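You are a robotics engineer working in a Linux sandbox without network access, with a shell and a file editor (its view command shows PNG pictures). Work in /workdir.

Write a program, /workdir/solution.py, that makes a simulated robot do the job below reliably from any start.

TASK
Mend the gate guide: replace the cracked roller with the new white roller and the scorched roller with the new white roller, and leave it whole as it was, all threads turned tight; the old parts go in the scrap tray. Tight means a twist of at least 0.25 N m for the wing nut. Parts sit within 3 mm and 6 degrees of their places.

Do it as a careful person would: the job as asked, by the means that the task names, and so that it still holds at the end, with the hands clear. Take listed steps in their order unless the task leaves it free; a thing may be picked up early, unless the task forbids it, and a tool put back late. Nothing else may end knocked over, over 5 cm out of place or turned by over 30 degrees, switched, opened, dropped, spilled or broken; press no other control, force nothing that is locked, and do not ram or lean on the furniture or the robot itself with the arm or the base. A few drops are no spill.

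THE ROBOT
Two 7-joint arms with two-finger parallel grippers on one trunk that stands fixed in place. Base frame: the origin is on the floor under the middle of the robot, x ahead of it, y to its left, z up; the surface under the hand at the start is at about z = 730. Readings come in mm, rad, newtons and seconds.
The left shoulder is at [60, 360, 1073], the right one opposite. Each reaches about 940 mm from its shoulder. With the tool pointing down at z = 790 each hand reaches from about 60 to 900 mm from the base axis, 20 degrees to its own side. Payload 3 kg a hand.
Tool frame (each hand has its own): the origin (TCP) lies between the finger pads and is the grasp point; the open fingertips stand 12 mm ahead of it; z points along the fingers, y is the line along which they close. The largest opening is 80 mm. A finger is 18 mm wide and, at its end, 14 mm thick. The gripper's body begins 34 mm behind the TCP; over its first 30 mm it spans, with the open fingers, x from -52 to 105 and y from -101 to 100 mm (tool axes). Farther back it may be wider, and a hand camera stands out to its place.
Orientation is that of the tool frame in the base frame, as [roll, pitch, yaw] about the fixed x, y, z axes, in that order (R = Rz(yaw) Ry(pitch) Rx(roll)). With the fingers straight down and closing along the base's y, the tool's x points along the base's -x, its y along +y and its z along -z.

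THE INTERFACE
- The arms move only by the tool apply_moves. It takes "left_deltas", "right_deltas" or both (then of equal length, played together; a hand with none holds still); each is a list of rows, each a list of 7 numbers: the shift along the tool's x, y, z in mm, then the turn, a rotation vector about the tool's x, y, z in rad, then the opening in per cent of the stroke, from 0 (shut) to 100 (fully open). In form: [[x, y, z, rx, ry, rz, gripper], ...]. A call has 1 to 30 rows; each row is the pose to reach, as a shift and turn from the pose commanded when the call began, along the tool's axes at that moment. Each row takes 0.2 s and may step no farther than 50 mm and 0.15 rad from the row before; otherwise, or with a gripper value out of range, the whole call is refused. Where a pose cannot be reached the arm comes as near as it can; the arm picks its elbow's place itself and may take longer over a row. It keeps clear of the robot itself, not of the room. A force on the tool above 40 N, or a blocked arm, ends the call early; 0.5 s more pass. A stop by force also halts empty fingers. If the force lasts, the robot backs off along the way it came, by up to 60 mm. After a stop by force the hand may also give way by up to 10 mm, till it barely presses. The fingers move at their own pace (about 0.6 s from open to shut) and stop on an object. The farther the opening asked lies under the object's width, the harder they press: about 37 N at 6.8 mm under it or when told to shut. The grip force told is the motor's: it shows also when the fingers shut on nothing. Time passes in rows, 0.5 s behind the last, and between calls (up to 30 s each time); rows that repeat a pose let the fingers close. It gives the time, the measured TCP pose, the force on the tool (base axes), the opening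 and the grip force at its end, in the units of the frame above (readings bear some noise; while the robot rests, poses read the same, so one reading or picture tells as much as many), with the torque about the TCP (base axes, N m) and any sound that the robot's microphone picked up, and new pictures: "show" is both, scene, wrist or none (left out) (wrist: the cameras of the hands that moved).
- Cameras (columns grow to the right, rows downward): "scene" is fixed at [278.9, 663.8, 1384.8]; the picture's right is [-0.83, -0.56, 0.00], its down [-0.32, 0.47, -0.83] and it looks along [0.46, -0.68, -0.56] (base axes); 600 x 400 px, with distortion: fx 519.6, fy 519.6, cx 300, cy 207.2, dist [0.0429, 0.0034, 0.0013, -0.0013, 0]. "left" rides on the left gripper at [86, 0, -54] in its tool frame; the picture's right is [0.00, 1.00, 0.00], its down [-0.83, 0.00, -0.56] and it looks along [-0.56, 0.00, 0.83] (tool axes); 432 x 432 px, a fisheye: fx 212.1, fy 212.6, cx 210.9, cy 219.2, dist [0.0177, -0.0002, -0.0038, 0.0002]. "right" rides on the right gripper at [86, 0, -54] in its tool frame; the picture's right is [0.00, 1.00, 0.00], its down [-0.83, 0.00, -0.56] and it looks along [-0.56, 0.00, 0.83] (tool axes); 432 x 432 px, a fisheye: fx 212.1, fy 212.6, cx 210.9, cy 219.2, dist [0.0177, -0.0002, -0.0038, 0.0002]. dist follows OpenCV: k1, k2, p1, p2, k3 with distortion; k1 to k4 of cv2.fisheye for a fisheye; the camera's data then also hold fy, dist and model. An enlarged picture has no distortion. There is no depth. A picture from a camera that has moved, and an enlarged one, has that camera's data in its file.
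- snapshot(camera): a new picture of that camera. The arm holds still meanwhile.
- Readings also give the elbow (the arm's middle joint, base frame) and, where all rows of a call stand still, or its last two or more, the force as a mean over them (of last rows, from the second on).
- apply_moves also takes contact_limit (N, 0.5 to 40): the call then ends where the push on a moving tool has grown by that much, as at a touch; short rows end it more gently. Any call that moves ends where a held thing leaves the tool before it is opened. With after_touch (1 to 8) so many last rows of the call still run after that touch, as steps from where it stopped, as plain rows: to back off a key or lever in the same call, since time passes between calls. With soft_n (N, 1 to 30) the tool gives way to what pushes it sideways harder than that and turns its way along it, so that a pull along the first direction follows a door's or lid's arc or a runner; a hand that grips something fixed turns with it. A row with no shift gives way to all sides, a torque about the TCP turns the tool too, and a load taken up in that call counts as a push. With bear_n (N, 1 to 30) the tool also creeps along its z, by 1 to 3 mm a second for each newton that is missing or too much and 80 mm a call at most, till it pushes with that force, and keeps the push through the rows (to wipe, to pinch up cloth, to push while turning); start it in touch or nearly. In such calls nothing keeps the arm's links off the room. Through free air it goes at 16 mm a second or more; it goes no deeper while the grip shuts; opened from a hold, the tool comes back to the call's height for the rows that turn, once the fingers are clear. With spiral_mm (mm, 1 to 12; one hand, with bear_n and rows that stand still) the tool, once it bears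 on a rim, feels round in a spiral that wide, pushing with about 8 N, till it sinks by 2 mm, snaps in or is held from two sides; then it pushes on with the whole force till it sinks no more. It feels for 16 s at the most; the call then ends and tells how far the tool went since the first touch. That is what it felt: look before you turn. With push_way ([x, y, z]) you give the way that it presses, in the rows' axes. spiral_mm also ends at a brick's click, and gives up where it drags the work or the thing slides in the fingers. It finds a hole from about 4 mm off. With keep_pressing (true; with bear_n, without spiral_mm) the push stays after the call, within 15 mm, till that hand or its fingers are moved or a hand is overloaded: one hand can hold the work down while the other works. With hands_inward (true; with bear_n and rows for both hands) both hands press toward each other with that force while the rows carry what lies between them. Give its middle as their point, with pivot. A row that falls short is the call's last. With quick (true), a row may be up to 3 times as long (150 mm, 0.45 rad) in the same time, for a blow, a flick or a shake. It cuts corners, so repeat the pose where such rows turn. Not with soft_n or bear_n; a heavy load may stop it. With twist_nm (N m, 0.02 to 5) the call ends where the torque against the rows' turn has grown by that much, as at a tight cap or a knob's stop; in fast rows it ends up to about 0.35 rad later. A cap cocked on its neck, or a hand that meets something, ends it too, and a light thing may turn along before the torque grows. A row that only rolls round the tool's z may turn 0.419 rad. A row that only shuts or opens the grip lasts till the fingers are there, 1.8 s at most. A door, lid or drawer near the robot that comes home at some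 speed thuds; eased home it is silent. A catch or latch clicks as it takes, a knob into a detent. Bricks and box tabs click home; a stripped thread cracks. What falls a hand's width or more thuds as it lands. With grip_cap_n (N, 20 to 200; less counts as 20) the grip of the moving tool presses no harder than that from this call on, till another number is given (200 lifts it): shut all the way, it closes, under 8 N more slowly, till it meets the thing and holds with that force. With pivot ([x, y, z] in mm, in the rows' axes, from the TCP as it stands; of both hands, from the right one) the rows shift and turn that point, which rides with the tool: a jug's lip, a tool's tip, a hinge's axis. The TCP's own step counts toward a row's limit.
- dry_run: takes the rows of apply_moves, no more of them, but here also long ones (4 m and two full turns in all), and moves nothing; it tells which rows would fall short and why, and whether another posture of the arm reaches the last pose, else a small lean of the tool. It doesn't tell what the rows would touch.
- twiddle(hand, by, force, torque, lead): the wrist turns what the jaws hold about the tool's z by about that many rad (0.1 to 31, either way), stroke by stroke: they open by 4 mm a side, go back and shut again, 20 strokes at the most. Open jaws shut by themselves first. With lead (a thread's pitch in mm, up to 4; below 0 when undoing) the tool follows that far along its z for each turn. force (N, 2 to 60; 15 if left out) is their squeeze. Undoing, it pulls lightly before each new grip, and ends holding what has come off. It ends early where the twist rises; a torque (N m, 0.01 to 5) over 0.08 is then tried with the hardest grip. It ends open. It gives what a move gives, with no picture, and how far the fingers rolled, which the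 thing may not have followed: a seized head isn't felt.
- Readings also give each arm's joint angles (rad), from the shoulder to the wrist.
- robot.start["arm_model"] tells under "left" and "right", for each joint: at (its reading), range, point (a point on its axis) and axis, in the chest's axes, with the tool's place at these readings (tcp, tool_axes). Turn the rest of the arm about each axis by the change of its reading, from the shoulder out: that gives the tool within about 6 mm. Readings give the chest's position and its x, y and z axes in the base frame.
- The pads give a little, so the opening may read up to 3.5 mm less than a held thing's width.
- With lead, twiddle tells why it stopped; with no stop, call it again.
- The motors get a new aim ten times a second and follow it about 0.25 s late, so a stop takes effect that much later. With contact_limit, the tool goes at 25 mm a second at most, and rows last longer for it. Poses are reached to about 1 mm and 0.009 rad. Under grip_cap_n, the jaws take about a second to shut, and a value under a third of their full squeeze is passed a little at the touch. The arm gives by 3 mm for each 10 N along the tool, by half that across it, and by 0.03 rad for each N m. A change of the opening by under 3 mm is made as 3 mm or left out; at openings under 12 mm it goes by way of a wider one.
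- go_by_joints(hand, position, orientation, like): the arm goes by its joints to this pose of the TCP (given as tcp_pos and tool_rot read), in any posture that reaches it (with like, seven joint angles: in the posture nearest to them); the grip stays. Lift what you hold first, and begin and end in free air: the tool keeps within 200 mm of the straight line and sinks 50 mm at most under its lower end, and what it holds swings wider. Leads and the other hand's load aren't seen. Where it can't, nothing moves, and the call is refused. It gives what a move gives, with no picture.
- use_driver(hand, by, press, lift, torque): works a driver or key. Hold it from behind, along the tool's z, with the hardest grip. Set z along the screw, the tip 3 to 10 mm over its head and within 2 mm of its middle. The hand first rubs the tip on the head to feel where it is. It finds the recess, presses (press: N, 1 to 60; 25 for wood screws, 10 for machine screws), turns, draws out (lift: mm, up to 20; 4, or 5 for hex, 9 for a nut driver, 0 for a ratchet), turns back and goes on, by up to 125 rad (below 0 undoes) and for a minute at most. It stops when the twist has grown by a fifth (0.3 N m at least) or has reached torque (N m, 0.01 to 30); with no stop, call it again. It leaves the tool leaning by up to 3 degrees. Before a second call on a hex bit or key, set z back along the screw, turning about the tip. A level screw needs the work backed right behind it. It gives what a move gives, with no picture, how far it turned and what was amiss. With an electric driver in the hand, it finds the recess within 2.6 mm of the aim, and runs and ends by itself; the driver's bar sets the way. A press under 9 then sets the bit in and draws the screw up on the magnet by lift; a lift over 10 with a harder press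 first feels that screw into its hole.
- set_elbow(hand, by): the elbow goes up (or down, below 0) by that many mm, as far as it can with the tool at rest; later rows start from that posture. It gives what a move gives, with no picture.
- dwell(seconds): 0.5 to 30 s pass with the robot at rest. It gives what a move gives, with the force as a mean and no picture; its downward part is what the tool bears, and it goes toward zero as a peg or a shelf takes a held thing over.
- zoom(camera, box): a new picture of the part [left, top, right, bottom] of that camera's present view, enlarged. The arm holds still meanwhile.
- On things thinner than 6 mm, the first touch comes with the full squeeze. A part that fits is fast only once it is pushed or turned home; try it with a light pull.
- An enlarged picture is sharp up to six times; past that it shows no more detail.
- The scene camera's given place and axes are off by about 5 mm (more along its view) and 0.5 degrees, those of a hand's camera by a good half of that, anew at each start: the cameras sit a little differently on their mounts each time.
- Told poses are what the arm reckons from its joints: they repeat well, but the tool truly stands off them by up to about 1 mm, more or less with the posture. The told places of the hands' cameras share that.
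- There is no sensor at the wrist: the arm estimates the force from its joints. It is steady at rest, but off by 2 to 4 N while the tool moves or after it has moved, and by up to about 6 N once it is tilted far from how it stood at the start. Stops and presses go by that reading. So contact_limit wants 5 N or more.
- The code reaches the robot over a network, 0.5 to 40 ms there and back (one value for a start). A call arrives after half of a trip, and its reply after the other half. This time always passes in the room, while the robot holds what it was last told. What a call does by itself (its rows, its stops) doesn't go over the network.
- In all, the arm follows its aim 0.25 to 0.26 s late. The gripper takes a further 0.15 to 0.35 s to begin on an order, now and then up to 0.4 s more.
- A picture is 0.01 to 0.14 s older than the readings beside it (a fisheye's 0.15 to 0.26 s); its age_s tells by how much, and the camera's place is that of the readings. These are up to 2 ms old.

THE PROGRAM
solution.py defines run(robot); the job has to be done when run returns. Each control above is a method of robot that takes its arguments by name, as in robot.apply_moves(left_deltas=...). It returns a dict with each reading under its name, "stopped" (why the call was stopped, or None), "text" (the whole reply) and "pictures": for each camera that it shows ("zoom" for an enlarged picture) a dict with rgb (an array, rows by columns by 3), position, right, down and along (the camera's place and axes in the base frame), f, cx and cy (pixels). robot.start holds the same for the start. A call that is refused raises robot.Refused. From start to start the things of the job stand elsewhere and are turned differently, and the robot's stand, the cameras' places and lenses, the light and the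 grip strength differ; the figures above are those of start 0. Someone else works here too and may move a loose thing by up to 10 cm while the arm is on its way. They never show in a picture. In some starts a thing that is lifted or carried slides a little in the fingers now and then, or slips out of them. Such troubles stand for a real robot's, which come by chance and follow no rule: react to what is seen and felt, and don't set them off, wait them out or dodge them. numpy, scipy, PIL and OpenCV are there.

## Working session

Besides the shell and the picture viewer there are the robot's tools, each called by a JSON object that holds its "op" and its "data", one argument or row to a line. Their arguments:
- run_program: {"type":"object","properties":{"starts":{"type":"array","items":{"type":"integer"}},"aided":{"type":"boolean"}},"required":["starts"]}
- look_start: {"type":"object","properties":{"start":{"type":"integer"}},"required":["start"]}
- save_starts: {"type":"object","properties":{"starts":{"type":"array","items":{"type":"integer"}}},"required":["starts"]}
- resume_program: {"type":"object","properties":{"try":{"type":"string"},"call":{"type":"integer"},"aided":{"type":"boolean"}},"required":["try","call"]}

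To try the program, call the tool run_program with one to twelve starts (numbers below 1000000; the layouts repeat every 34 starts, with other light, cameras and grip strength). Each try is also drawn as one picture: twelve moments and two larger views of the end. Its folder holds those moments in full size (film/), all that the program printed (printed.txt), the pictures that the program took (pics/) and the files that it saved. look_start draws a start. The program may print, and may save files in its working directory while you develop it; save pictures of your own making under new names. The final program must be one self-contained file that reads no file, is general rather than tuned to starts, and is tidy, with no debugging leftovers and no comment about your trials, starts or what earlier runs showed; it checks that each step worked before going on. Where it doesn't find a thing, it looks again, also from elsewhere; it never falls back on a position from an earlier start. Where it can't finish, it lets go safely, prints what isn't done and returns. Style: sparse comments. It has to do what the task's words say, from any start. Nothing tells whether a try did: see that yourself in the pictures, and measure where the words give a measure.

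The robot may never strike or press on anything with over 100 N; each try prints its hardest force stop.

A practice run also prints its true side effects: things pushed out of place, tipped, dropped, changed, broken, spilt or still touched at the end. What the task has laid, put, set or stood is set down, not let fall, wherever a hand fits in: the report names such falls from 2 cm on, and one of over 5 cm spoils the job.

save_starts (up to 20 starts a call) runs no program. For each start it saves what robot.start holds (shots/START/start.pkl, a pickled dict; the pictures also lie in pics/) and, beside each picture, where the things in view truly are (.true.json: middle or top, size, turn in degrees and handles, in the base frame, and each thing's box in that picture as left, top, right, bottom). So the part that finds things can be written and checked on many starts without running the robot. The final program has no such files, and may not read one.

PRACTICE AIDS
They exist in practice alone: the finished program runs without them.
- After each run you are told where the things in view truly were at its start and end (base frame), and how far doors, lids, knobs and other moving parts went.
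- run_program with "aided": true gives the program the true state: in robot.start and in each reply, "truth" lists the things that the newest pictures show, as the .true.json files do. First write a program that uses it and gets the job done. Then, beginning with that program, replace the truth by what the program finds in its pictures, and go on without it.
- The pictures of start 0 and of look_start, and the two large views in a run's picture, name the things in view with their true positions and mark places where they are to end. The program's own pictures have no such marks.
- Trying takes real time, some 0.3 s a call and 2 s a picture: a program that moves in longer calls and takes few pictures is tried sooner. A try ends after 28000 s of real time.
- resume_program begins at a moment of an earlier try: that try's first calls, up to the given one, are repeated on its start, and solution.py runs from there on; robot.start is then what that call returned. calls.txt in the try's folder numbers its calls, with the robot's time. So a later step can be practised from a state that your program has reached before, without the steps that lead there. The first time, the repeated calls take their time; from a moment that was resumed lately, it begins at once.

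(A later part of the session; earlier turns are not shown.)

```bash
cd /workdir && cat src/e_scene.py
```

```text
# ---------------------------------------------------------------- where things are, and how the hands get to them

Place = namedtuple("Place", "support local")
Plan = namedtuple("Plan", "cost hand hold place")
FINGER_ROOM, HEADROOM, SHOVE = 22.0, 62.0, 60.0


def clearance(frame, boxes, points):
    local = frame.inv() @ points
    local = local[(np.abs(local[:, :2]) < 135).all(1) & (local[:, 2] < boxes[:, 1, 2].max() + 30)]
    return np.maximum(boxes[:, None, 0] - local, local - boxes[:, None, 1]).max(-1).min(initial=30)


def effort(hand, tool, opening, obstacles):
    """How awkward a pose is for this hand; infinite if it can't be had."""
    stretch, heading = hand.stretch(tool), hand.heading(tool)
    inward = -(rot(z=-hand.bearing(tool.p)) @ tool.R)[0, 2]
    if stretch > FULL_STRETCH or abs(heading + hand.side * PI / 4) > 2.6 or inward > 0.5:
        return np.inf
    room = clearance(tool, hand_boxes(opening), obstacles)
    if min(room, (tool @ BODY_CORNERS)[:, 2].min() - hand.floor) < (0 if hand.load else 2.5):
        return np.inf
    return 0.3 * abs(heading) + max(0, stretch - 675) / 25 + max(0, 14 - room) / 5 + 2.5 * np.arccos(min(1, -tool.R[2, 2]))


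def standing(part, hold):
    """The part's pose on level ground, as upright as the hand that holds it so can bring it."""
    axis = np.cross(hold.R[:, 2], -UP)
    for angle in np.arange(0, PI, 0.05):
        R = rot(*axis * angle / max(norm(axis), 1e-9))
        pose = Pose(R=R).raised(2.5 - (part.shape.points @ R[2]).min() if angle else 0)
        if (pose @ hold @ BODY_CORNERS)[:, 2].min() > 3.5:
            break
    return pose


class Workspace:
    def __init__(self, robot):
        self.hands = [Hand(robot, "left"), Hand(robot, "right")]
        self.board = Board("board", Pose([730, 0, BOARD_TOP]))
        self.bracket = self.tray = self.bar = None
        self.nuts, self.old, self.new, self.things = [], [], [], []
        self.dice = np.random.default_rng(0)

    @property
    def parts(self):
        return [thing for thing in self.things if isinstance(thing, Part)]

    def nearest_hand(self, p):
        return min(self.hands, key=lambda hand: norm(p - hand.shoulder))

    def ground(self, hand, points, things=(), margin=0.0):
        """Height of the table, the board or the given things under the points."""
        level = hand.floor - BOARD_THICK * (self.board.gap_to(points) > 0)
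        return np.max([level] + [thing.surface(points) + margin for thing in things], 0)

    def supports(self, thing):
        return [self.bracket, self.tray] if isinstance(thing, Part) else []

    def stands_level(self, thing):
        ground = self.ground(self.nearest_hand(thing.middle), thing.pose.p, self.supports(thing))
        return thing.pose.tilt < 0.06 and abs(thing.pose.p[2] - ground) < 3.5

    def on_posts(self, part):
        holes = self.bracket.pose.inv() @ part.pose @ part.holes
        return any(np.hypot(abs(x) - POST_X[1], y) < 8 and z < STUD_TOP + 3 for x, y, z in holes)

    def off_seat(self, part):
        return (self.bracket.pose @ part.seat).inv() @ part.pose

    def seated(self, part, above=0.0):
        holes = self.off_seat(part) @ part.holes
        return (norm(np.abs(holes[:, :2]) - np.abs(part.holes)[:, :2]).max() < 4
                and abs(holes[:, 2].mean() - above) < 3 and part.pose.tilt < 0.08)

    def update(self, thing, pose):
        """Takes a new pose, with the thing's ends named as before; what sits on the bracket goes along with it."""
        if thing.period and pose.R[:, 0] @ thing.pose.R[:, 0] < 0:
            pose = pose @ Pose(R=rot(z=PI))
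        if thing is self.bracket:
            for part in filter(self.on_posts, self.parts):
                part.pose = pose @ thing.pose.inv() @ part.pose
        thing.pose = pose

    def card(self, step):
        """Points on the card that leans behind the board."""
        return self.board.pose @ [(Board.half[0] + 22 + 0.7 * z, y, z) for y in range(-430, 431, step) for z in range(0, 261, step)]

    def obstacles(self, but=None):
        return np.vstack([self.card(20)] + [t.points[::2] for t in self.things if t is not but])

    def parking(self, part, near):
        """Free places on the board, the best first."""
        spots = self.board.pose @ grid(ORIGIN, np.subtract(Board.half, 40), 20)
        ranked = []
        for turn in (0, PI / 4, -PI / 4, PI / 2) if isinstance(part, Bar) else (0,):
            R = rot(z=part.pose.yaw + turn)
            marks = spots[:, None] + np.outer([-1, 0, 1], R[:, 0]) * (part.half[0] - 25)
            room = np.min([t.gap_to(marks).min(1) for t in self.things if t is not part], 0) - 25
            reach = np.min([norm((spots - hand.shoulder)[:, :2]) for hand in self.hands], 0)
            cost = norm((spots - near)[:, :2]) + 5 * np.maximum(0, 60 - room) + 3 * np.maximum(0, reach - 700) + 40 * abs(turn)
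            free = (room > 20) & (self.board.gap_to(marks) < -39).all(1)
            ranked += [(cost[k], Pose(spots[k], R)) for k in np.flatnonzero(free)]
        poses = []
        for _, pose in sorted(ranked, key=first):
            if len(poses) < 6 and all(norm(pose.p - other.p) > 45 for other in poses):
                poses.append(pose)
        if not poses:
            raise Trouble("there is no room on the board")
        return [Place(self.board, self.board.pose.inv() @ pose) for pose in poses]

    def tray_places(self, part):
        spots = [np.array([x, y, TRAY_FLOOR]) for x in (-41, 41, -50, 50, 0) for y in (0, -18, 18, -29, 29)]
        free = [p for p in spots if all(t.gap_to(self.tray.pose @ p) > 29 for t in self.parts if t is not part)]
        free.sort(key=lambda p: abs(p[1]) + 3 * abs(abs(p[0]) - 41))
        return [Place(self.tray, Pose(p)) for p in free[:6]]

    def lift_for(self, hand, part, tips):
        """How far fingertips that work at this part must rise to clear what lies beneath it."""
        beneath = self.supports(part) + [other for other in self.parts if other.middle[2] < part.middle[2] - 5]
        return (np.maximum(self.ground(hand, tips) + 1, self.ground(hand, tips, beneath, 3)) - tips[:, 2]).max()

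    def picking(self, hand, part, holds, obstacles, shake):
        """For each kind of hold the easiest way to take the part, as (effort, hold), the best first."""
        best, own = {}, part.points[::3]
        for hold in holds:
            tool, lean, opening = hold.tool, 0, min(hold.width + FINGER_ROOM, STROKE)
            if part.period and not hold.doubt:
                tool, lean = hand.lean_into_reach(tool, tool.p)
            lift = max(0, self.lift_for(hand, part, tool @ corners(hand_boxes(opening)[:2])))
            tool = tool.raised(lift)
            cost = effort(hand, tool, opening, obstacles) + 25 * lean + 0.2 * lift + hold.doubt + shake * self.dice.random()
            if lift < 12.5 and cost < best.get(hold.kind, (np.inf,))[0] and clearance(tool, hand_boxes(opening), own) > 0.5:
                tilt = standing(part, part.pose.inv() @ tool).tilt if hold.doubt else 0
                best[hold.kind] = cost + 15 * tilt, hold._replace(tool=tool)
        return sorted(best.values(), key=first)[:30]

    def placing(self, hand, part, hold, width, place, obstacles, askew=0.3):
        """The easiest way to bring the part, held so, to the place, as (effort, tool)."""
        target = Pose(at_height(place.support.pose.p, hand.floor), place.support.pose.R) @ place.local
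        posture = Pose() if place.support is self.bracket else standing(part, hold)
        heading = hand.attitude(target @ posture @ hold)[2]
        now, options = hand.attitude(hand.aim)[2] - heading, []
        for turn in [0] if isinstance(part, Bar) else [now, *(hand.bearing(target.p) - heading + turns(24))]:
            tool, lean = hand.lean_into_reach(target.turned(turn) @ posture @ hold, target.p)
            there = hand.load is part and turn == now and norm((tool.p - hand.aim.p)[:2]) < 25
            cost = effort(hand, tool, min(width + FINGER_ROOM, STROKE), obstacles) if lean < askew else np.inf
            options.append((cost + 25 * lean + 15 * posture.tilt - there, tool))
        return min(options, key=first)

    def plan(self, part, places, hands, shake=0.0):
        """The easiest hand and hold that take the part to one of the places; `shake` varies the choice."""
        best, obstacles = Plan(np.inf, None, None, None), self.obstacles(part)
        for hand in hands:
            idle = 0.8 * (norm(hand.aim.p - hand.home.p) < 10)
            picks = self.picking(hand, part, part.proper_holds(), obstacles, shake)
            if not picks and all(place.support is self.board for place in places):
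                picks = self.picking(hand, part, part.rough_holds(), obstacles, shake)
            for cost, hold in picks:
                for rank, place in enumerate(places):
                    if idle + cost + 0.25 * rank < best.cost:
                        held = part.pose.inv() @ hold.tool
                        rest = self.placing(hand, part, held, hold.width, place, obstacles, 0.035 * (1 + shake))[0]
                        best = min(best, Plan(idle + cost + 0.25 * rank + rest, hand, hold, place), key=first)
        return best if best.hand else None

    def shoves(self, part):
        """Ways to push the part toward open ground with shut fingers, as (effort, hand, start, direction)."""
        others, own, obstacles = [t for t in self.things if t is not part], part.points, self.obstacles(part)
        boxes = hand_boxes(0)
        for way in min(others, key=lambda t: t.gap_to(part.middle)).pose.yaw + turns(16):
            along = rot(z=way)[:, 0]
            path = part.middle + np.outer(np.linspace(0, 3 * SHOVE, 13), along)
            room = np.min([t.gap_to(path) for t in others] + [40 - self.board.gap_to(path)], 0)
            if room[:5].min() < min(room[0], part.radius) - 2:
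                continue
            for hand, heading, pitch in product(self.hands, way + turns(8), (0, 0.2, 0.4, -0.3, -0.55, -0.8)):
                track = [Pose(part.middle + ahead * along, tool_axes(heading, pitch)) for ahead in range(-120, 60, 6)]
                lift = max(self.lift_for(hand, part, tool @ corners(boxes[:2])) for tool in track[16:24:2])
                track = [tool.raised(lift + 1) for tool in track]
                touch = next((k for k, tool in enumerate(track) if clearance(tool, boxes, own) < 4), 0)
                if touch and any(clearance(tool, boxes[:2], own) < -2 for tool in track[touch:touch + 3]):
                    cost = max(effort(hand, tool, 0, obstacles) for tool in track[touch - 1:touch + round(SHOVE / 6):2])
                    yield cost - 0.3 * np.minimum(room, 60).mean(), hand, track[touch - 1], along

    def travel(self, hand, goal, alone=True):
        """Up, across and down to the goal, over all that stands on the board, with the other hand out of the way."""
        for other in self.hands:
            if alone and other is not hand and norm(other.aim.p - other.home.p) > 10:
                self.travel(other, other.home, alone=False)
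        start, obstacles, part = hand.aim, self.obstacles(hand.load), hand.load
        if norm((goal.p - start.p)[:2]) < 12 and norm(rotvec(start.R.T @ goal.R)) < 0.15:
            return hand.move(goal, settle=True)
        bodies = [(Pose(), hand_boxes(max(hand.width, hand.opening)))]
        if part:
            bodies.append((hand.load_pose, np.array([[(-part.half[0], -part.half[1], 0), (*part.half, part.height)]])))
        extremes = np.vstack([frame @ corners(boxes) for frame, boxes in bodies])
        for z in np.arange(min(start.p[2], goal.p[2]), max(start.p[2], goal.p[2], BOARD_TOP + 260) + 10, 10):
            a, b = (Pose(at_height(end.p, max(z, end.p[2])), end.R) for end in (start, goal))
            if all((pose @ extremes)[:, 2].min() > BOARD_TOP + Roller.height + 6
                   and all(clearance(pose @ frame, boxes, obstacles) > 14 for frame, boxes in bodies)
                   for pose, _ in hand.line(a, b, 10)):
                break
        a, b = (hand.lean_into_reach(end, end.p, FULL_STRETCH + 4)[0] for end in (a, b))
        return hand.move(a, b, goal, step=32 if part else 42, settle=True)


# ---------------------------------------------------------------- finding things

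class Lookout(Workspace):
    def focus(self, views, thing):
        """Tells the views what may hide the thing from them."""
        for view in views:
            hand = view.hand
            view.cover = fingers(view.opening).blank().moved(view.tool)
            for other in self.things:
                if other not in (thing, self.tray):
                    view.cover += other.shape.blank().moved(view.tool @ hand.load_pose if other is hand.load else other.pose)

    def viewpoint(self, hand, target, height, heading=0.0):
        """A pose over the target, or as near to that as the arm gets, with the camera turned to it."""
        bearing = hand.bearing(target)
        for back in range(10, 700, 10):
            p = at_height(target - back * rot(z=bearing)[:, 0], BOARD_TOP + height)
            tool = Pose(p, tool_axes(bearing, min(0.7, np.arctan2(back - 10, height))) @ rot(z=-heading))
            if hand.stretch(tool) < EASY_STRETCH - 15:
                break
        return tool

    def views_round(self, hand, target, radius, height, headings):
        views = []
        for heading in headings:
            self.travel(hand, self.viewpoint(hand, target, height, heading * hand.side))
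            views.append(hand.look(target, radius) if radius else hand.look())
            views[-1].mask_hand()
        return views

    def overview(self, x, y, z):
        views = []
        for hand in self.hands:
            self.travel(hand, Pose([x, y * hand.side, z], tool_axes(0, 0.3)), alone=False)
            views.append(hand.look())
            views[-1].mask_hand()
        return views

    def find_coloured(self, views, kind, name, probes, darkest=-np.inf):
        """Seeks one more thing of a kind on the board, where the probe points show its colour."""
        spots = self.board.pose @ grid(ORIGIN, np.subtract(Board.half, 15), 5)
        tints = np.array([view.tints(spots[:, None] + probes) for view in views])
        share = (shows(kind.colour, tints) & (tints.min(-1) > darkest)).mean(2).max(0)
        free = np.all([share > 0.3] + [thing.gap_to(spots) > 22 for thing in self.things], 0)
        if free.any():
            postures = [Pose().turned(self.board.pose.yaw - a) for a in turns(36 if kind.period else 1, PI)]
            poses = search(views, kind.shape, postures, spots[free], 5, keep=4)
            score, pose = max((best_fit([view], kind.shape, poses, [6, 6, 0, 0, 0, 0.1 * kind.period], 4) for view in views), key=first)
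            if score > 0.3:
                self.things.append(kind(name, pose))

    def take_stock(self, views):
        poses = search(views, BOARD, [Pose().turned(a) for a in around(0.36, 0.025)], grid(self.board.pose.p, (200, 330), 10), 10)
        self.board.pose = best_fit(views, BOARD, poses, [10, 10, 0, 0, 0, 0.03], 8)[1]
        self.things = []
        for view in views:
            view.hand.board_colour = np.nanmedian(view.colours(self.board.pose @ grid(ORIGIN, np.subtract(Board.half, 10), 8)), 0)
        self.find_coloured(views, Bracket, "bracket", grid(BASE_TOP * UP, 36, 12))
        self.find_coloured(views, Tray, "scrap tray", grid(TRAY_FLOOR * UP, 36, 12))
        for _ in POST_X:
            self.find_coloured(views, Roller, "white roller", grid(35 * UP, 10, 10), darkest=0.25)
        if len(self.things) < 4:
            return False
        self.bracket, self.tray, *self.new = self.things
        self.bar = Bar("bridge bar", None, Pose(BAR_SEAT * UP))
        self.nuts = [Nut("wing nut", None, Pose([x, 0, NUT_SEAT])) for x in POST_X]
        self.old = [OldRoller("old roller", None, Pose([x, 0, ROLLER_SEAT])) for x in POST_X]
        for part in (self.bar, *self.nuts, *self.old):
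            part.pose = self.bracket.pose @ part.seat
            self.things.append(part)
        return True

    def calibrate(self, hand):
        """Measures the guide and the camera's seat on this hand."""
        views = self.views_round(hand, self.bracket.middle, 130, 175, (-1.2, 0, 1.2))
        own = hand.find_own_fingers()
        guide = sum((part.shape.blank().moved(part.seat) for part in self.nuts + self.old), BRACKET + BAR.moved(self.bar.seat))
        poses = search(views, guide, [self.bracket.pose.turned(a) for a in around(0.22, 0.03)], grid(ORIGIN, 27, 3), 3)
        rough, seat, fits = best_fit(views, guide, poses, [3, 3, 1, 0, 0, 0.03], 3)[1], hand.mount, []
        for lean in around(0.0125, 0.006):
            hand.mount = Pose(R=rot(y=lean)) @ seat
            poses = search(views, guide, [rough.turned(a) for a in around(0.05, 0.01)], grid(ORIGIN, 3, 1, 4), 1, keep=1)
            fits.append(fit_mount(views, own, guide, poses[0]))
        score, hand.mount, pose = max(fits, key=first)
        if score < 0.55:
            return False
        self.update(self.bracket, pose)
        hand.floor = self.bracket.pose.p[2]
        # The cracked roller is the paler one.
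        self.focus(views, None)
        skin = np.vstack([ring(20.3, z).points for z in range(10, 50, 10)])
        self.old.sort(key=lambda old: -np.nanmedian([view.colours(old.pose @ skin)[:, 1] for view in views]))
        return True

    def survey(self):
        for station in ((590, 190, 1060), (520, 300, 1120), (660, 170, 1020), (620, 330, 1000)):
            if self.take_stock(self.overview(*station)):
                hands = sorted(self.hands, key=lambda hand: -norm(self.nuts[0].middle - hand.shoulder))
                if all(self.calibrate(hand) for hand in hands):
                    return
            for hand in self.hands:
                self.travel(hand, hand.home, alone=False)
        raise Trouble("the guide, the tray and two white rollers were not all found")

    def turn_aside(self, hand):
        inward = -np.copysign(1.3, hand.heading(hand.aim) + hand.side * PI / 4)
        for way in map(hand.roll, (inward, -inward, inward / 2, -inward / 2)):
            if all(np.isfinite(effort(hand, pose.raised(-6), STROKE, self.obstacles())) for pose, _ in way):
                return hand.play(way)
        return False

    def sight(self, hand, thing):
        """Looks closely where the thing should be, at a part from two sides. True if it is there."""
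        loose, step = thing in self.parts, thing.grain
        views = [hand.look(thing.points, 12)]
        if loose and self.turn_aside(hand):
            views.append(hand.look(thing.points, 12))
        self.focus(views, thing)
        start, spots, spread = thing.pose, grid(ORIGIN, 4, step, 12), [2, 2, 2, 0.05, 0.05, 0.06]
        if not loose or self.stands_level(thing):
            start = Pose(at_height(thing.pose.p, self.ground(hand, thing.pose.p, self.supports(thing))), rot(z=thing.pose.yaw))
            spots, spread = grid(ORIGIN, 8 * step, step), [2, 2, 1 if views[1:] else 0.1, 0.003, 0.003, 0.02 * thing.period]
        spins = around(PI / 2, 0.17) if isinstance(thing, Nut) else around(2 * thing.period, 1) * step / thing.half[0]
        poses = search(views, thing.shape, [start @ Pose(R=rot(z=a)) for a in spins], spots, step)
        score, pose = best_fit(views, thing.shape, poses, spread, min(step, 1.6))
        if score >= thing.least_score:
            self.update(thing, pose)
        return score >= thing.least_score

    def sight_load(self, hand):
        """Measures how the part sits in the fingers. False if that can't be made out."""
        part, held = hand.load, hand.load_pose
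        view = hand.look(hand.pose @ held @ part.shape.points, 10)
        view.cover = fingers(view.opening).blank().moved(view.tool)
        spins = around(0.65 if isinstance(part, Nut) else 0, 0.15)
        postures = [view.tool @ Pose(R=rot(y=a)) @ held @ Pose(R=rot(z=b)) for a in around(0.5, 0.08) for b in spins]
        slides = grid(ORIGIN, 16, 2)[:, [0, 2, 1]] @ view.tool.R.T
        fits = []
        for pose in [view.tool @ held] + search([view], part.shape, postures, slides, 2):
            local, play = view.tool.inv() @ pose, 1.5 if fits else 0.2
            x = fit_edges([(view, part.shape, lambda x: hand.mount.inv() @ nudged(Pose(), x) @ local)],
                          [play, 1, 1.5, 0.02, 0.05, 0.1 if isinstance(part, Nut) else 0.01], 1.6)
            local = nudged(Pose(), x) @ local
            fits.append((view.score(part.shape, view.tool @ local) + (0 if fits else 0.04), local))
        score, local = max(fits, key=first)
        if score > 0.4:
            hand.load_pose = local
        return score > 0.4

    def post_spots(self):
        return self.bracket.pose @ [(x, 0, z) for x in POST_X for z in np.arange(ROLLER_SEAT, STUD_TOP + 1, 2)]

    def suspects(self, views, thing, centre):
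        """Spots that look as if the thing might be there, the likeliest first."""
        others, hand = [t for t in self.things if t is not thing], views[0].hand
        flat = grid(at_height(centre, 0), 300, 6)
        flat = flat[(self.board.pose.inv() @ flat)[:, 0] < Board.half[0] + 15]
        levels = [flat + np.outer(self.ground(hand, flat, under), UP) for under in (self.supports(thing), others)]
        spots = np.vstack([*levels, self.post_spots()]) + min(thing.height / 2, 25) * UP
        known = np.vstack([t.points for t in others + [self.board]] + [self.card(7)]
                          + [t.pose @ grid(t.height * UP, t.half, 5) for t in others if t is self.bar])
        odd = np.mean([view.oddness(spots, thing.colour, known) for view in views], 0)
        odd /= 1 + (norm((spots - centre)[:, :2]) / 300) ** 2
        while odd.max() > 0.07:
            near = norm((spots - spots[odd.argmax()])[:, :2]) < 1.6 * thing.radius
            yield np.average(spots[near], 0, odd[near] > 0.6 * odd.max())
            odd[near] = 0

    def candidates(self, views, thing, tilts, centre, reach):
        """Likely poses of the thing: at rest on the ground or on other things, or threaded on a post."""
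        others, low = [t for t in self.things if t is not thing], np.subtract(centre, reach + 120)[:2]
        field = grid(centre, reach + 120, 2).reshape(reach + 121, -1, 3)
        floors = np.dstack([self.ground(views[0].hand, field, under) for under in (self.supports(thing), others)])
        hull_points = thing.shape.points[::len(thing.shape.points) // 90]

        def settle(posture, spots):
            points = posture @ hull_points
            i, j = np.round((spots[:, None, :2] + points[:, :2] - low) / 2).astype(int).T
            below, above = (floors[j, i] - points[:, 2, None, None]).max(0).T
            return np.vstack([np.column_stack([spots[:, :2], below]), np.column_stack([spots[:, :2], above])[above > below]])

        postures = thing.postures(tilts)
        poses = search(views, thing.shape, postures, grid(centre, reach, 4), 4, 8, settle)
        posts = self.post_spots()
        posts = posts[norm((posts - centre)[:, :2]) < thing.radius + reach]
        for hole in thing.holes if len(posts) else []:
            poses += search(views, thing.shape, [Pose(R=p.R) @ Pose(-hole) for p in postures if p.tilt < 0.4], posts, 3, 4)
        return poses

    def plausible(self, views, thing, pose):
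        middle = pose @ (thing.height / 2 * UP)
        if any(type(t) is type(thing) and norm(middle - t.middle) < 0.7 * t.height for t in self.things if t is not thing):
            return False
        inside = middle + 0.7 * (pose @ thing.shape.points - middle)
        return max(shows(thing.colour, view.tints(inside)).mean() for view in views) > 0.4

    def examine(self, thing, spot):
        """Looks at the spot from two sides for the thing, however it may lie. True if it is there."""
        reach, height = 4 * round(0.15 * thing.radius + 2), 170 if self.bracket.gap_to(spot) < 90 else 135
        views = self.views_round(self.nearest_hand(spot), spot, thing.radius + reach, height, (0.8, -0.8))
        spread = [3, 3, 2, 0.1, 0.1, 0.1] if thing.leans else [3, 3, 0.1, 0, 0, 0.1]
        best = 0, None
        for tilts, reach in ((thing.rests, reach), (thing.leans, 12)):
            for view in views:
                view.cover = Shape()
            poses = self.candidates(views, thing, tilts, spot, reach)
            self.focus(views, thing)
            for pose in poses:
                for step in (3, 1.6):
                    score, pose = best_fit(views, thing.shape, [pose], spread, step)
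                if score > best[0] and self.plausible(views, thing, pose):
                    best = score, pose
            if not 0.25 < best[0] < thing.least_score + 0.25:
                break
            spot = best[1] @ (thing.height / 2 * UP)
        if best[0] >= thing.least_score:
            self.update(thing, best[1])
        return best[0] >= thing.least_score

    def hunt(self, thing):
        """Seeks a thing that is not where it was: near there, then all over the board and round it, twice."""
        last = at_height(thing.middle, BOARD_TOP)
        seats = [self.bracket.pose @ p.seat @ (p.height / 2 * UP) for p in self.parts if p.seat and p.shape is thing.shape]
        for x, headings in ((-100, (-0.8, 0.8)), (80, (-1.6, 0, 1.6))):
            beat, tried = [self.board.pose @ (x, y, 0) for y in (-420, -140, 140, 420)], []
            for centre in [last] + sorted(beat, key=lambda p: norm(p - last)):
                views = self.views_round(self.nearest_hand(centre), centre, None, 215, headings)
                for spot in (*islice(self.suspects(views, thing, centre), 3), *seats):
                    if all(norm(spot - other) > 20 for other in tried) and self.examine(thing, spot):
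                        return
                    tried.append(spot)
        raise Trouble(f"the {thing.name} is nowhere to be seen")

    def find(self, hand, thing):
        """True if the thing is where it was thought to be; if not, it is sought and the hands have moved."""
        if thing in self.parts and self.on_posts(thing) and not self.find(hand, self.bracket):
            self.visit(thing)
        elif self.sight(hand, thing):
            return True
        else:
            self.hunt(thing)
        return False

    def visit(self, thing):
        hand = self.nearest_hand(thing.middle)
        self.travel(hand, self.viewpoint(hand, thing.middle, 170))
        self.find(hand, thing)
```

```bash
cd /workdir && cat src/f_job.py
```

```text
# ---------------------------------------------------------------- the job

FORK, FORK_CLEAR, FORK_LAG = 25.0, 60.0, 0.77
TIGHT = 0.55
RELAY = np.array([600, 0, BOARD_TOP])
RETRY_SHIFTS = (0.0, 0.0, 1.6, -1.6)


class Job(Lookout):
    def let_go(self, hand):
        part, hand.load = hand.load, None
        part.pose = hand.pose @ hand.load_pose
        self.withdraw(hand, max(hand.width, part.width) + FINGER_ROOM)

    def withdraw(self, hand, opening):
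        hand.grip(opening)
        hand.move(hand.aim.raised(HEADROOM), step=20, settle=True)

    def pick(self, hand, part, hold):
        hand.opening = hold.width + FINGER_ROOM
        self.travel(hand, hold.tool.raised(HEADROOM))
        reached = hand.lower(hold.tool, 8) < 3
        if reached:
            hand.grip(0)
        if not reached or not (7 if hold.doubt else hold.width - 5) < hand.width < hold.width + 5:
            self.withdraw(hand, hold.width + FINGER_ROOM)
            return False
        rise = hand.floor + STUD_TOP + 10 - (part.pose @ part.holes)[:, 2].min() if self.on_posts(part) else 8
        hand.load, hand.load_pose = part, hand.pose.inv() @ part.pose
        if hand.move(hand.aim.raised(rise), step=4, contact_limit=12):
            return True
        hand.lower(hold.tool, 0)
        self.let_go(hand)
        return False

    def put(self, hand, place):
        """Carries the load to the place and lets go; sets it down on the board if it won't go there."""
        part, misses = hand.load, 0

        def aim():
            cost, tool = self.placing(hand, part, hand.load_pose.inv(), hand.width, place, self.obstacles(part))
            return tool if np.isfinite(cost) else None

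        for attempt in range(16):
            on_posts = place.support is self.bracket
            entry = STUD_TOP - place.local.p[2] if on_posts else 0
            hover, tool = entry + 22 if on_posts else HEADROOM, aim()
            if tool is None or misses > (3 if on_posts else 0) or attempt == 9:
                places = self.parking(part, hand.aim.p)
                place, misses = places[attempt % len(places)], 0
                continue
            aside = self.bracket.pose.R[:, 1] * np.sign(self.bracket.pose.R[:, 1] @ (hand.shoulder - tool.p))
            if not self.travel(hand, tool.raised(hover).shifted(100 * aside * (on_posts and part is self.bar))):
                continue
            if place.support is not self.board and not self.find(hand, place.support):
                continue
            self.travel(hand, tool.raised(hover))
            if not self.sight_load(hand) and on_posts:
                misses += 2
            exact = aim()
            if exact is None or norm(exact.p - tool.p) > 12 or norm(rotvec(exact.R.T @ tool.R)) > 0.1:
                continue
            exact = exact.raised(0.5) @ Pose([RETRY_SHIFTS[misses % 4], 0, 0])
            short = hand.lower(exact, entry + 4, 13 if entry > 20 else 7)
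            if on_posts and isinstance(part, Nut) and short > 3:
                short = hand.feel_for_hole(exact)
            if short < (3 if on_posts else 5 if attempt < 4 else 25):
                return self.let_go(hand)
            misses += 1
            hand.move(exact.raised(hover), step=10)
        raise Trouble(f"the {part.name} could not be set down")

    def carry(self, part, plan):
        """One try at a plan. Afterwards the hand is empty and the part has been seen again."""
        hand = plan.hand
        try:
            picked = self.pick(hand, part, plan.hold)
            if picked:
                self.put(hand, plan.place)
        except Slipped as slip:
            print(slip)
            picked, hand.load, fell_from = True, None, (hand.pose @ hand.load_pose).p
            if norm((fell_from - part.pose.p)[:2]) > 10:
                part.pose = Pose(at_height(fell_from, hand.floor), rot(z=(hand.pose @ hand.load_pose).yaw))
            self.withdraw(hand, plan.hold.width + FINGER_ROOM)
        self.find(hand, part)
        return picked

    def shove(self, part, shake):
        options = [(cost + shake * self.dice.random(), *way) for cost, *way in self.shoves(part) if np.isfinite(cost)]
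        if not options:
            raise Stuck(f"no hand can get at the {part.name} where it lies")
        _, hand, start, along = min(options, key=first)
        hand.opening = 0
        self.travel(hand, start.raised(HEADROOM))
        if hand.lower(start, 8) < 3:
            hand.move(start.shifted(SHOVE * along), step=5, contact_limit=8)
            part.pose = part.pose.shifted(((hand.pose.p - start.p) @ along - 7) * along)
            hand.move(hand.aim.shifted(-8 * along), step=5)
        self.withdraw(hand, 0)
        hand.grip(STROKE)
        self.find(hand, part)

    def bring(self, part, places, arrived):
        """Moves the part until it is seen to have arrived, by way of the board where one hold can't do it."""
        failures = 0
        for attempt in range(18):
            if isinstance(part, Nut) and self.on_posts(part) and not arrived():
                self.unscrew(part)
            if arrived():
                return
            plan = None if part.toppled else self.plan(part, places(), self.hands, failures)
            failures += not plan and not part.toppled and norm(part.middle[:2] - RELAY[:2]) < 120
            plan = plan or self.plan(part, self.parking(part, RELAY), self.hands, failures)
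            if plan is None:
                self.shove(part, attempt)
                continue
            plan.hand.opening = STROKE
            self.travel(plan.hand, plan.hold.tool.raised(HEADROOM))
            if not self.find(plan.hand, part):
                continue
            plan = self.plan(part, [plan.place], [plan.hand], failures)
            if plan is None or not self.carry(part, plan):
                failures += 1
                for other in self.parts if failures == 2 else []:
                    if other is not part and not self.on_posts(other) and other.gap_to(part.middle) < 200:
                        self.visit(other)
        raise Trouble(f"the {part.name} could not be brought to its place")

    def lay_aside(self, part):
        """A part that has fallen out of reach may stay there until more of the guide is apart."""
        try:
            self.bring(part, lambda: self.parking(part, part.middle),
                       lambda: self.stands_level(part) and self.bracket.gap_to(part.middle) > 10)
        except Stuck:
            if self.on_posts(part):
                raise

    def scrap(self, part):
        self.bring(part, lambda: self.tray_places(part),
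                   lambda: self.tray.gap_to(part.middle) < -12 and part.middle[2] < BOARD_TOP + TRAY_FLOOR + 32)

    def mount(self, part, above=0.0):
        self.bring(part, lambda: [Place(self.bracket, part.seat.raised(above))], lambda: self.seated(part, above))

    # The fingers stand round a wing nut's hub like a fork and push its wings, half a turn at a time.

    def fork(self, hand, nut):
        bearing = hand.bearing(nut.pose.p)
        upright = Pose(nut.pose.p + 18 * UP, tool_axes(bearing + wrap(nut.pose.yaw - bearing, PI)))
        tool, lean = hand.lean_into_reach(upright, upright.p, EASY_STRETCH)
        return tool.raised(max(-2, 35 * lean - 2 - self.rise_of(nut)))

    def rise_of(self, nut):
        return float(np.clip(self.off_seat(nut).p[2], 0, THREAD_LENGTH))

    def engage(self, hand, nut):
        hand.opening = FORK_CLEAR
        self.travel(hand, self.fork(hand, nut).raised(46))
        if not self.find(hand, nut) or not self.on_posts(nut) or nut.pose.tilt > 0.12:
            return False
        tool, hand.opening = self.fork(hand, nut), FORK + 12
        hand.move(tool.raised(32))
        if hand.lower(tool, 8) > 3:
            hand.move(tool.raised(46))
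            return False
        hand.grip(FORK)
        return True

    def swing_back(self, hand, by):
        hand.opening = FORK_CLEAR
        way = hand.roll(by)
        hand.play([(hand.aim, FORK_CLEAR)] + way + [(way[-1][0], FORK)])

    def disengage(self, hand, nut, back):
        hand.grip(FORK + 16)
        hand.play(hand.roll(back))
        nut.pose = Pose(at_height(nut.pose.p, hand.aim.p[2] - 16), rot(z=hand.attitude(hand.aim)[2]))
        hand.opening = FORK_CLEAR
        hand.move(hand.aim.raised(46), step=20, settle=True)

    def unscrew(self, nut):
        hand = self.nearest_hand(nut.middle)
        if not self.engage(hand, nut):
            return
        left = THREAD_LENGTH - self.rise_of(nut)
        hand.play(hand.roll(PI / 2 - hand.heading(hand.aim), step=0.15))
        for stroke in range(int(np.ceil(2 * left / THREAD_PITCH)) + 2):
            self.swing_back(hand, -PI)
            climb = float(np.clip(left, 0, THREAD_PITCH / 2))
            hand.play(hand.roll(PI, climb, 0.41 if stroke else 0.2))
            left -= climb
        self.swing_back(hand, -PI)
        hand.play(hand.roll(PI / 2 + FORK_LAG))
        self.disengage(hand, nut, -FORK_LAG)

    def pull_tight(self, hand, slack):
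        """Turns on in small steps, reading the twist at rest. True once it is surely tight."""
        twists = []
        for _ in range(12):
            hand.play(hand.roll(-0.03))
            twists.append(hand.twist - slack)
            if len(twists) > 1 and min(twists[-2:]) > TIGHT - 0.15 and np.mean(twists[-2:]) > TIGHT:
                return True
            if len(twists) > 4 and np.mean(twists[-3:]) < 0.2:
                break
        return False

    def run_down(self, hand, nut):
        left, slack = self.rise_of(nut), [hand.twist]
        for _ in range(int(2 * left / THREAD_PITCH) + 8):
            before = hand.heading(hand.aim)
            by = max(before + PI / 2, 0.01)
            sink = float(np.clip(left, 0, by * THREAD_PITCH / (2 * PI)))
            free = hand.play(hand.roll(-by, -sink, 0.41 if left > 2.6 else 0.11), twist_nm=0.6 if left > 2.6 else 0.45)
            left -= (before - hand.heading(hand.aim)) * THREAD_PITCH / (2 * PI)
            if free:
                slack.append(hand.twist)
                self.swing_back(hand, PI)
            elif self.pull_tight(hand, np.median(slack)):
                return True
        return False

    def screw_on(self, nut):
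        for attempt in range(7):
            if attempt in (2, 4):
                self.lay_aside(nut)
            if not self.seated(nut, self.rise_of(nut)):
                self.mount(nut, THREAD_LENGTH)
            hand = self.nearest_hand(nut.middle)
            if self.engage(hand, nut):
                tight = self.run_down(hand, nut)
                self.disengage(hand, nut, FORK_LAG)
                if self.find(hand, nut) and tight and self.seated(nut):
                    return
        raise Trouble("a wing nut does not come tight")

    def replace(self, index):
        old = self.old[index]
        new = min((roller for roller in self.new if roller.seat is None),
                  key=lambda roller: -old.seat.p[0] * (self.bracket.pose.inv() @ roller.pose.p)[0])
        self.scrap(old)
        for part in (*self.nuts, self.bar):
            self.lay_aside(part)
        new.seat = old.seat
        self.mount(new)

    def check_tray(self):
        for old in self.old:
            self.visit(old)
            self.scrap(old)

    def steps(self):
        return [("find the parts", self.survey),
                ("take off the first wing nut", lambda: self.lay_aside(self.nuts[0])),
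                ("take off the second wing nut", lambda: self.lay_aside(self.nuts[1])),
                ("take off the bar", lambda: self.lay_aside(self.bar)),
                ("replace the cracked roller", lambda: self.replace(0)),
                ("replace the scorched roller", lambda: self.replace(1)),
                ("put the bar back", lambda: self.mount(self.bar)),
                ("screw the first wing nut tight", lambda: self.screw_on(self.nuts[0])),
                ("screw the second wing nut tight", lambda: self.screw_on(self.nuts[1])),
                ("check the scrap tray", self.check_tray)]

    def stand_clear(self, hand):
        if hand.load:
            try:
                self.put(hand, self.parking(hand.load, hand.aim.p)[0])
            except Slipped:
                hand.load = None
            except Trouble:
                hand.lower(Pose(at_height(hand.aim.p, hand.floor + 13), hand.aim.R), 0)
                self.let_go(hand)
        hand.grip(max(hand.opening, FORK_CLEAR))
        self.travel(hand, hand.home, alone=False)


def run(robot):
    job = Job(robot)
    steps = job.steps()
    try:
        while steps:
            steps[0][1]()
            steps.pop(0)
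        print("The gate guide is mended and the old rollers are in the scrap tray.")
    except (Trouble, robot.Refused) as trouble:
        print(f"Stopped: {trouble}. Not done: {', '.join(name for name, _ in steps)}.")
    for hand in sorted(job.hands, key=lambda hand: hand.load is None):
        try:
            job.stand_clear(hand)
        except (Trouble, robot.Refused) as trouble:
            print(f"The {hand.name} hand is not clear: {trouble}.")
```

```bash
cd /workdir && cat build.sh; cat dev/hooks.py; echo ------; cat dev/x_drop.py; echo ------; cat dev/x_off.py; echo -----; cat dev/rec.py; echo -----; cat dev/sub.py; echo ----; cat dev/t5.py; echo ----; cat dev/summ.py; ls runs | tail -40
```

```text
#!/bin/bash
# build.sh dev|final
cd /workdir; cat src/[a-z]_*.py > solution.py
if [ "$1" != final ]; then cat dev/hooks.py $2 >> solution.py; fi
python3 -m py_compile solution.py; date


# ======== development hooks
import pickle, time, traceback, io
_S = dict(t=0, calls=0, truth=[], views=[], job=None, ev=[])
np.set_printoptions(precision=1, suppress=True, linewidth=250)
def log(*a):
    with open('log.txt', 'a') as f: print(f"{_S['calls']:4d} {_S['t']:6.1f}", *a, file=f)
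class Proxy:
    def __init__(s, r): s._r = r; s.start = r.start; s.Refused = r.Refused; _S['truth'] = r.start.get('truth', [])
    def __getattr__(s, n):
        def f(**kw):
            rep = getattr(s._r, n)(**kw); _S['calls'] += 1; _S['t'] = rep.get('time_s', _S['t'])
            if 'left_joint angles' in rep and 'right_joint angles' in rep: print(_S['calls'], *rep['left_joint angles'], *rep['right_joint angles'], *rep['left_tcp_pos'], *rep['right_tcp_pos'], *rep['left_elbow'], *rep['right_elbow'], file=open('joints.txt', 'a'))
            if rep.get('pictures'): _S['truth'] = rep.get('truth', [])
            odd = [l for l in rep['text'].split('\n') if not l.startswith(('left_', 'right_', 'chest', 'time_s', 'left joints', 'right joints')) and 'it has an f' not in l and 'every row' not in l and 'stops so far' not in l]
            if odd and n != 'snapshot': log('   !', n, ' | '.join(odd)[:230])
            return rep
        return f
def _true(name, mid):
    key = {'old roller': ('cracked roller', 'scorched roller'), 'bracket': ('guide bracket',)}.get(name, (name,))
    c = [t for t in _S['truth'] if t['name'] in key and 'centre' in t]
    return min(c, key=lambda t: norm(np.array(t['centre']) - mid)) if c else None
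def _cmp(th, pose=None):
    pose = pose or th.pose; mid = pose @ (th.height / 2 * UP); t = _true(th.name, mid)
    s = f"{th.name} {mid} yaw {np.degrees(pose.yaw):.1f} tilt {np.degrees(pose.tilt):.1f}"
    return s + (f" | ERR {mid - t['centre']} true yaw {t.get('yaw')} tilt {t.get('tilt')}" if t else '')
def _wrap(cls, name, after=None, before=None):
    f = getattr(cls, name)
    def g(*a, **k):
        if before: before(*a, **k)
        r = f(*a, **k)
        if after: after(r, *a, **k)
        return r
    setattr(cls, name, g)
def _P(p): return None if p is None else (p.p, p.R)
def _view(v, hand, *a, **k):
    j = _S['job']; pic = dict(v.lens); pic['rgb'] = cv2.imencode('.png', np.asarray(pic['rgb']))[1]
    _S['views'].append(dict(pic=pic, hand=hand.name, mount=_P(hand.mount), width=hand.width, call=_S['calls'], truth=_S['truth'], who=[f.name for f in traceback.extract_stack() if f.name not in ('g', '_view')][-3:],
        floor=getattr(hand, 'floor', None), board=_P(j.board.pose), things=[(type(t).__name__, t.name, _P(t.pose), _P(getattr(t, 'seat', None)), getattr(t, 'mounted', False)) for t in j.things],
        load=j.things.index(hand.load) if hand.load else None, load_pose=_P(hand.load_pose), part=_S.get('part')))
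_bf = best_fit
def best_fit(*a, **k):
    r = _bf(*a, **k); _S['score'] = r[0]; return r
def _v(): return f"v{len(_S['views']) - 1}"
def _part(j, h, p, *a, **k): _S['part'] = j.things.index(p)
def _load(r, j, h):
    v = _S['view']; sc = v.score(h.load.shape, v.tool @ h.load_pose); d = h.load_pose @ _S['held'].inv()
    log('  load', _v(), r, f"{sc:.2f} w {h.width} slid {d.p} {np.degrees(rotvec(d.R))}", _cmp(h.load, v.tool @ h.load_pose))
_wrap(Hand, 'look', lambda v, *a, **k: (_S.update(view=v), _view(v, *a, **k)))
_wrap(Job, 'sight', lambda r, j, h, p, *a, **k: log('  brack' if p is j.bracket and r else '  sight', _v(), h.name, r, f"{_S['score']:.2f}", _cmp(p)), _part)
_wrap(Job, 'sight_load', _load, lambda j, h: _S.update(held=h.load_pose))
_wrap(Job, 'calibrate', lambda r, j, h: log('  calib', _v(), h.name, r, f"{_S['score']:.2f}", h.mount.p - MOUNT.p, np.degrees(rotvec(h.mount.R @ MOUNT.R.T)).round(2).tolist(), j.old[0].seat.p[0], _cmp(j.bracket)),
      lambda j, h: [log('  found', _cmp(t)) for t in j.things[:4] if len(_S['views']) < 5])
_wrap(Job, 'hunt', lambda r, j, p, *a, **k: log('  HUNTED', _v(), f"{_S['view'].score(p.shape, p.pose):.2f} cpu {time.process_time():.0f}", _cmp(p), 'on bracket', j.bracket.pose.inv() @ p.middle), lambda j, p, *a, **k: (_part(j, None, p), log('  HUNT', p.name, f"cpu {time.process_time():.0f}")))
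_wrap(Job, 'suspects', lambda r, j, v, t, c: log('  station', _v(), c))
_wrap(Job, 'examine', lambda r, j, t, s: log('  examine', _v(), r, s, _true(t.name, s) and [_true(t.name, s).get(k) for k in ('centre', 'tilt')]))
_wrap(Job, 'shove', None, lambda j, p, s: log('  SHOVE -', p.name.replace(' ', '_'), j.bracket.pose.inv() @ p.middle))
_wrap(Job, 'pick', lambda r, *a: r or log('  pick False', _S['w']))
_wrap(Job, 'withdraw', None, lambda j, h, o: _S.update(w=h.width))
_wrap(Job, 'carry', None, lambda j, p, pl: log('  pick', 'rough' if pl.hold.doubt else '-', pl.hand.name, p.name, round(pl.hold.width, 1), pl.hold.tool.p, np.degrees(pl.hand.attitude(pl.hold.tool)), f"stretch {pl.hand.stretch(pl.hold.tool):.0f} cost {pl.cost:.1f} to", pl.place.support.name, round(np.degrees(standing(p, p.pose.inv() @ pl.hold.tool).tilt))))
_wrap(Hand, 'lower', lambda r, h, g, *a, **k: log('  lower', f"short {r:.1f} off {h.pose.p - g.p} w {h.width} stretch {h.stretch(g):.0f}", h.load and h.load.name))
_wrap(Hand, 'feel_for_hole', lambda r, h, g: log('  FEEL', f"short {r:.1f} off {h.pose.p - g.p} w {h.width}"))
_wrap(Job, 'pull_tight', lambda r, j, h, s: log('  tight', r, f"slack {s:.2f}", _S.pop('tw')), lambda *a: _S.update(tw=[]))
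_wrap(Job, 'unscrew', None, lambda j, n: log('  unscrew'))
_wrap(Job, 'run_down', None, lambda j, h, n: log('  run_down', f"{j.rise_of(n):.1f}"))
_wrap(Hand, 'read', lambda r, h, rep: _S.get('tw', []).append(h.twist))
_steps = Job.steps
def steps(self):
    _S['job'] = self
    return [(name, (lambda name=name, step=step: (_S.update(step=name), log('STEP', name, f"cpu {time.process_time():.0f}"), step()))) for name, step in _steps(self)]
Job.steps = steps
_run = run
def run(robot):
    try: _run(Proxy(robot))
    except Exception: log('CRASH', traceback.format_exc()); print('CRASH')
    finally: log('END', f"cpu {time.process_time():.0f}"); pickle.dump(_S['views'], open('views.pkl', 'wb'))
------
# injected drops, in motion, near other things
_play = Hand.play
_rng = np.random.default_rng(int(time.time() * 1e6) % 2**32)
DROP = dict(Nut=0.5, Bar=0.5, Roller=0.5, OldRoller=0.4)
def _arm(j, h, place):
    key = (_S['step'], id(h.load))
    _S['drop'] = key not in _S and _rng.random() < DROP[type(h.load).__name__]
    _S[key] = 1
_wrap(Job, 'put', lambda *a: _S.update(drop=False), _arm)
def play(h, way, **o):
    if h.load and _S.get('drop') and not o and len(way) > 5:
        j, part = _S['job'], h.load
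        mids = [p @ h.load_pose @ (part.height / 2 * UP) for p, _ in way]
        ks = [k for k, m in enumerate(mids[:-2]) if k and norm((m - part.middle)[:2]) > 5 and min(t.gap_to(m) for t in j.things if t is not part) < 22]
        if ks:
            k = _rng.choice(ks); _S['drop'] = False
            log('DROP', '-', part.name.replace(' ', '_'), mids[k], 'on bracket', j.bracket.pose.inv() @ mids[k])
            h.load = None; w = h.width + 7
            _play(h, way[:k - 1] + [(p, w) for p, _ in way[k - 1:k + 3]])
            h.grip(0); h.load = part
            raise Slipped('injected drop')
    return _play(h, way, **o)
Hand.play = play
------
# deliberate misalignment of nut and roller
_lower = Hand.lower
def lower(h, goal, pause):
    if h.load and not isinstance(h.load, Bar) and pause > 5 and not _S.get(id(h.load)):
        _S[id(h.load)] = 1; k = _S['k'] = _S.get('k', 0) + 1
        goal = goal.shifted((3 if isinstance(h.load, Nut) else 4) * rot(z=2.0 * k)[:, 0]); log('OFFSET')
    return _lower(h, goal, pause)
Hand.lower = lower
-----
import sys; sys.path.insert(0,'/workdir')
import glob,pickle,time
for f in sorted(glob.glob('/workdir/src/[a-z]_*.py')): exec(compile(open(f).read(),f,'exec'))
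from truth import start
from mont import mont
np.set_printoptions(precision=1,suppress=True,linewidth=200)
def P(t): return None if t is None else Pose(*t)
def records(d):
    V=pickle.load(open(d+'/views.pkl','rb'))
    for r in V: r['pic']['rgb']=cv2.imdecode(r['pic']['rgb'],1)
    j5=scene(V[min(5,len(V)-1)])[0];g=j5.board.pose@grid(ORIGIN,np.subtract(Board.half,10),8);ref={}
    for r in V[:2]:
        j,h,v=scene(r);v.mask_hand();ref[h.name]=np.nanmedian(v.colours(g),0)
    for r in V: r['ref']=ref[r['hand']]
    return V
class _R: start=start(0)
def scene(r):
    """job, hand and view as they were at this picture"""
    j=Job(_R);j.board.pose=P(r['board']);j.things=[]
    for cls,name,pose,seat,m in r['things']:
        t=globals()['OldRoller' if name=='old roller' else cls](name,P(pose))
        if cls not in('Bracket','Tray'): t.seat=P(seat);t.mounted=m
        j.things.append(t)
    if len(j.things)>4:
        j.bracket,j.tray=j.things[:2];j.new=j.things[2:4];j.bar=j.things[4];j.nuts=j.things[5:7];j.old=j.things[7:]
    h=[h for h in j.hands if h.name==r['hand']][0];h.mount=P(r['mount']);h.width=r['width'];h.floor=r['floor'];h.board_colour=r.get('ref')
    h.load=j.things[r['load']] if r['load'] is not None else None;h.load_pose=P(r['load_pose'])
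    v=View(h,r['pic'],r['width']);h.pose=h.aim=v.tool;h.look=lambda *a,**k:v
    return j,h,v
def true(r,name,mid):
    key={'old roller':('cracked roller','scorched roller'),'bracket':('guide bracket',)}.get(name,(name,))
    c=[t for t in r['truth'] if t['name'] in key and 'centre' in t]
    return min(c,key=lambda t:norm(np.array(t['centre'])-mid)) if c else None
def draw(v,items,scale=1):
    im=cv2.resize(np.clip(v.rgb*min(2,110/v.rgb.mean()),0,255).astype(np.uint8),None,fx=scale,fy=scale,interpolation=cv2.INTER_CUBIC)
    for k,(sh,pose) in enumerate(items):
        Q,T=v.outline(sh,pose)
        for u in v.pixels(pose@Q):
            if abs(u).max()<2000: cv2.circle(im,tuple(int(q) for q in np.round(((u+.5)*scale-.5)*16)),int(10*max(scale,1.3)),[(0,255,0),(255,0,255),(255,255,0),(0,255,255)][k%4],-1,cv2.LINE_AA,4)
    return im
-----
def sub(p,*pairs):
    s=open(p).read()
    for a,b in pairs:
        assert s.count(a)==1,(p,a,s.count(a))
        s=s.replace(a,b)
    open(p,'w').write(s)
----
exec(open('/workdir/dev/rec.py').read())
V=records('runs/022_start32');ks=(2,3,4,5)
j,h,_=scene(V[ks[0]]);h.mount=MOUNT
vs=[View(h,V[k]['pic'],V[k]['width']) for k in ks]
for v in vs[:3]: v.mask_hand()
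j.views_round=lambda *a:vs[:3];h.look=lambda *a:vs[3]
t=true(V[2],'bracket',j.bracket.middle);fm=fit_mount
def fit_mount(views,own,shape,pose):
    a=h.mount;r=fm(views,own,shape,pose);print(a.p-MOUNT.p,pose@(52*UP)-t['centre'],'->',round(r[0],2),r[1].p-MOUNT.p,np.degrees(rotvec(r[1].R@MOUNT.R.T)).round(2).tolist(),r[2]@(52*UP)-t['centre'],np.degrees(r[2].yaw).round(1))
    for i in range(2):
        q=fm(views,own,shape,r[2] if i==0 else q[2]);print('    again',round(q[0],2),q[1].p-MOUNT.p,np.degrees(rotvec(q[1].R@MOUNT.R.T)).round(2).tolist(),q[2]@(52*UP)-t['centre'])
    return r
j.calibrate(h)
guide = sum((part.shape.blank().moved(part.seat) for part in j.nuts + j.old), BRACKET + BAR.moved(j.bar.seat))
for v in vs: v.cover=Shape()
cv2.imwrite('view/m.png',np.hstack([draw(v,[(guide,j.bracket.pose)],1.4) for v in vs[:3]])[...,::-1])
----
import sys,glob,re,numpy as np
for d in sorted(glob.glob(f'/workdir/runs/{sys.argv[1]}_start*'),key=lambda d:int(d.split('start')[-1])):
    L=open(d+'/log.txt').read().split('\n');o=[];step=-1;b=None;b0=None;low={}
    for l in L:
        w=l.split()
        if len(w)<3: continue
        m=re.search(r'(brack|calib) .* bracket \[([^\]]*)\] yaw (\S+)',l)
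        if m: b=np.array([*map(float,m.group(2).split()[:2]),float(m.group(3))])
        if w[2] in('STEP','END'):
            if b0 is not None and abs(b-b0).max()>2.2: o.append(f'drift{np.round(b-b0).astype(int).tolist()}')
            b0=b;step+=1;o.append(f'|{step}')
        if w[2]=='calib': o.append('fl%.1f'%(float(m.group(2).split()[2])-794)+('' if ' -52.0 ' in l else '!SORT')+('' if 'True' in l else '!FALSE'))
        if w[2]=='lower' and float(w[4])>1.9: o.append(f'{w[0]}:short{w[4]}')
        if w[2] in('FEEL','HUNT','CRASH','DROP','SHOVE'): o.append(f'{w[0]}:{w[2]}-{w[4] if len(w)>4 else w[3]}')
        if w[2]=='station': o.append('st')
        if w[2]=='examine': o.append('ex')
        if w[2]=='HUNTED': o.append('t'+l.split('tilt ')[1].split('.')[0])
        if w[2]=='pick': o.append('pickFalse' if w[3]=='False' else 'R' if w[3]=='rough' else 'p')
        if w[2]=='unscrew': o.append('u')
        if w[2]=='tight': o.append(w[3][0]+w[5]+':'+','.join(l.split('[')[1].strip(']').split(', ')[-2:]))
        if w[2] in('sight','brack') and w[5]=='True': low[w[7]]=min(low.get(w[7],1),float(w[6]))
        if w[2]=='load':
            low['load']=min(low.get('load',1),float(w[5]))
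            s=re.findall(r'\[([^\]]*)\]',l);p,r=(np.array(x.split(),float) for x in s[:2])
            if abs(p).max()>3 or abs(r).max()>5: o.append(f'{w[0]}:slid{np.round(p).astype(int).tolist()}{np.round(r).astype(int).tolist()}'.replace(' ',''))
        if w[2]=='!' and not any(k in l for k in('torque grew','changed by as much','sank and bears')): o.append(f'{w[0]}:!'+l.split('):')[-1][:30].strip().replace(' ','_'))
    print(d.split('start')[-1],' '.join(o),' '.join(f'{k[:3]}{v:.2f}' for k,v in low.items() if v<.6))
019_start10
019_start12
019_start14
019_start16
019_start17
019_start18
019_start19
019_start21
019_start31
019_start6
019_start8
019_start9
020_start20
020_start22
020_start23
020_start24
020_start25
020_start26
020_start27
020_start28
021_start100
021_start101
021_start102
021_start103
022_start13
022_start15
022_start2
022_start23
022_start27
022_start30
022_start32
022_start4
022_start5
022_start7
023_start23
024_start27
024_start30
025_start27
025_start30
026_start30
```

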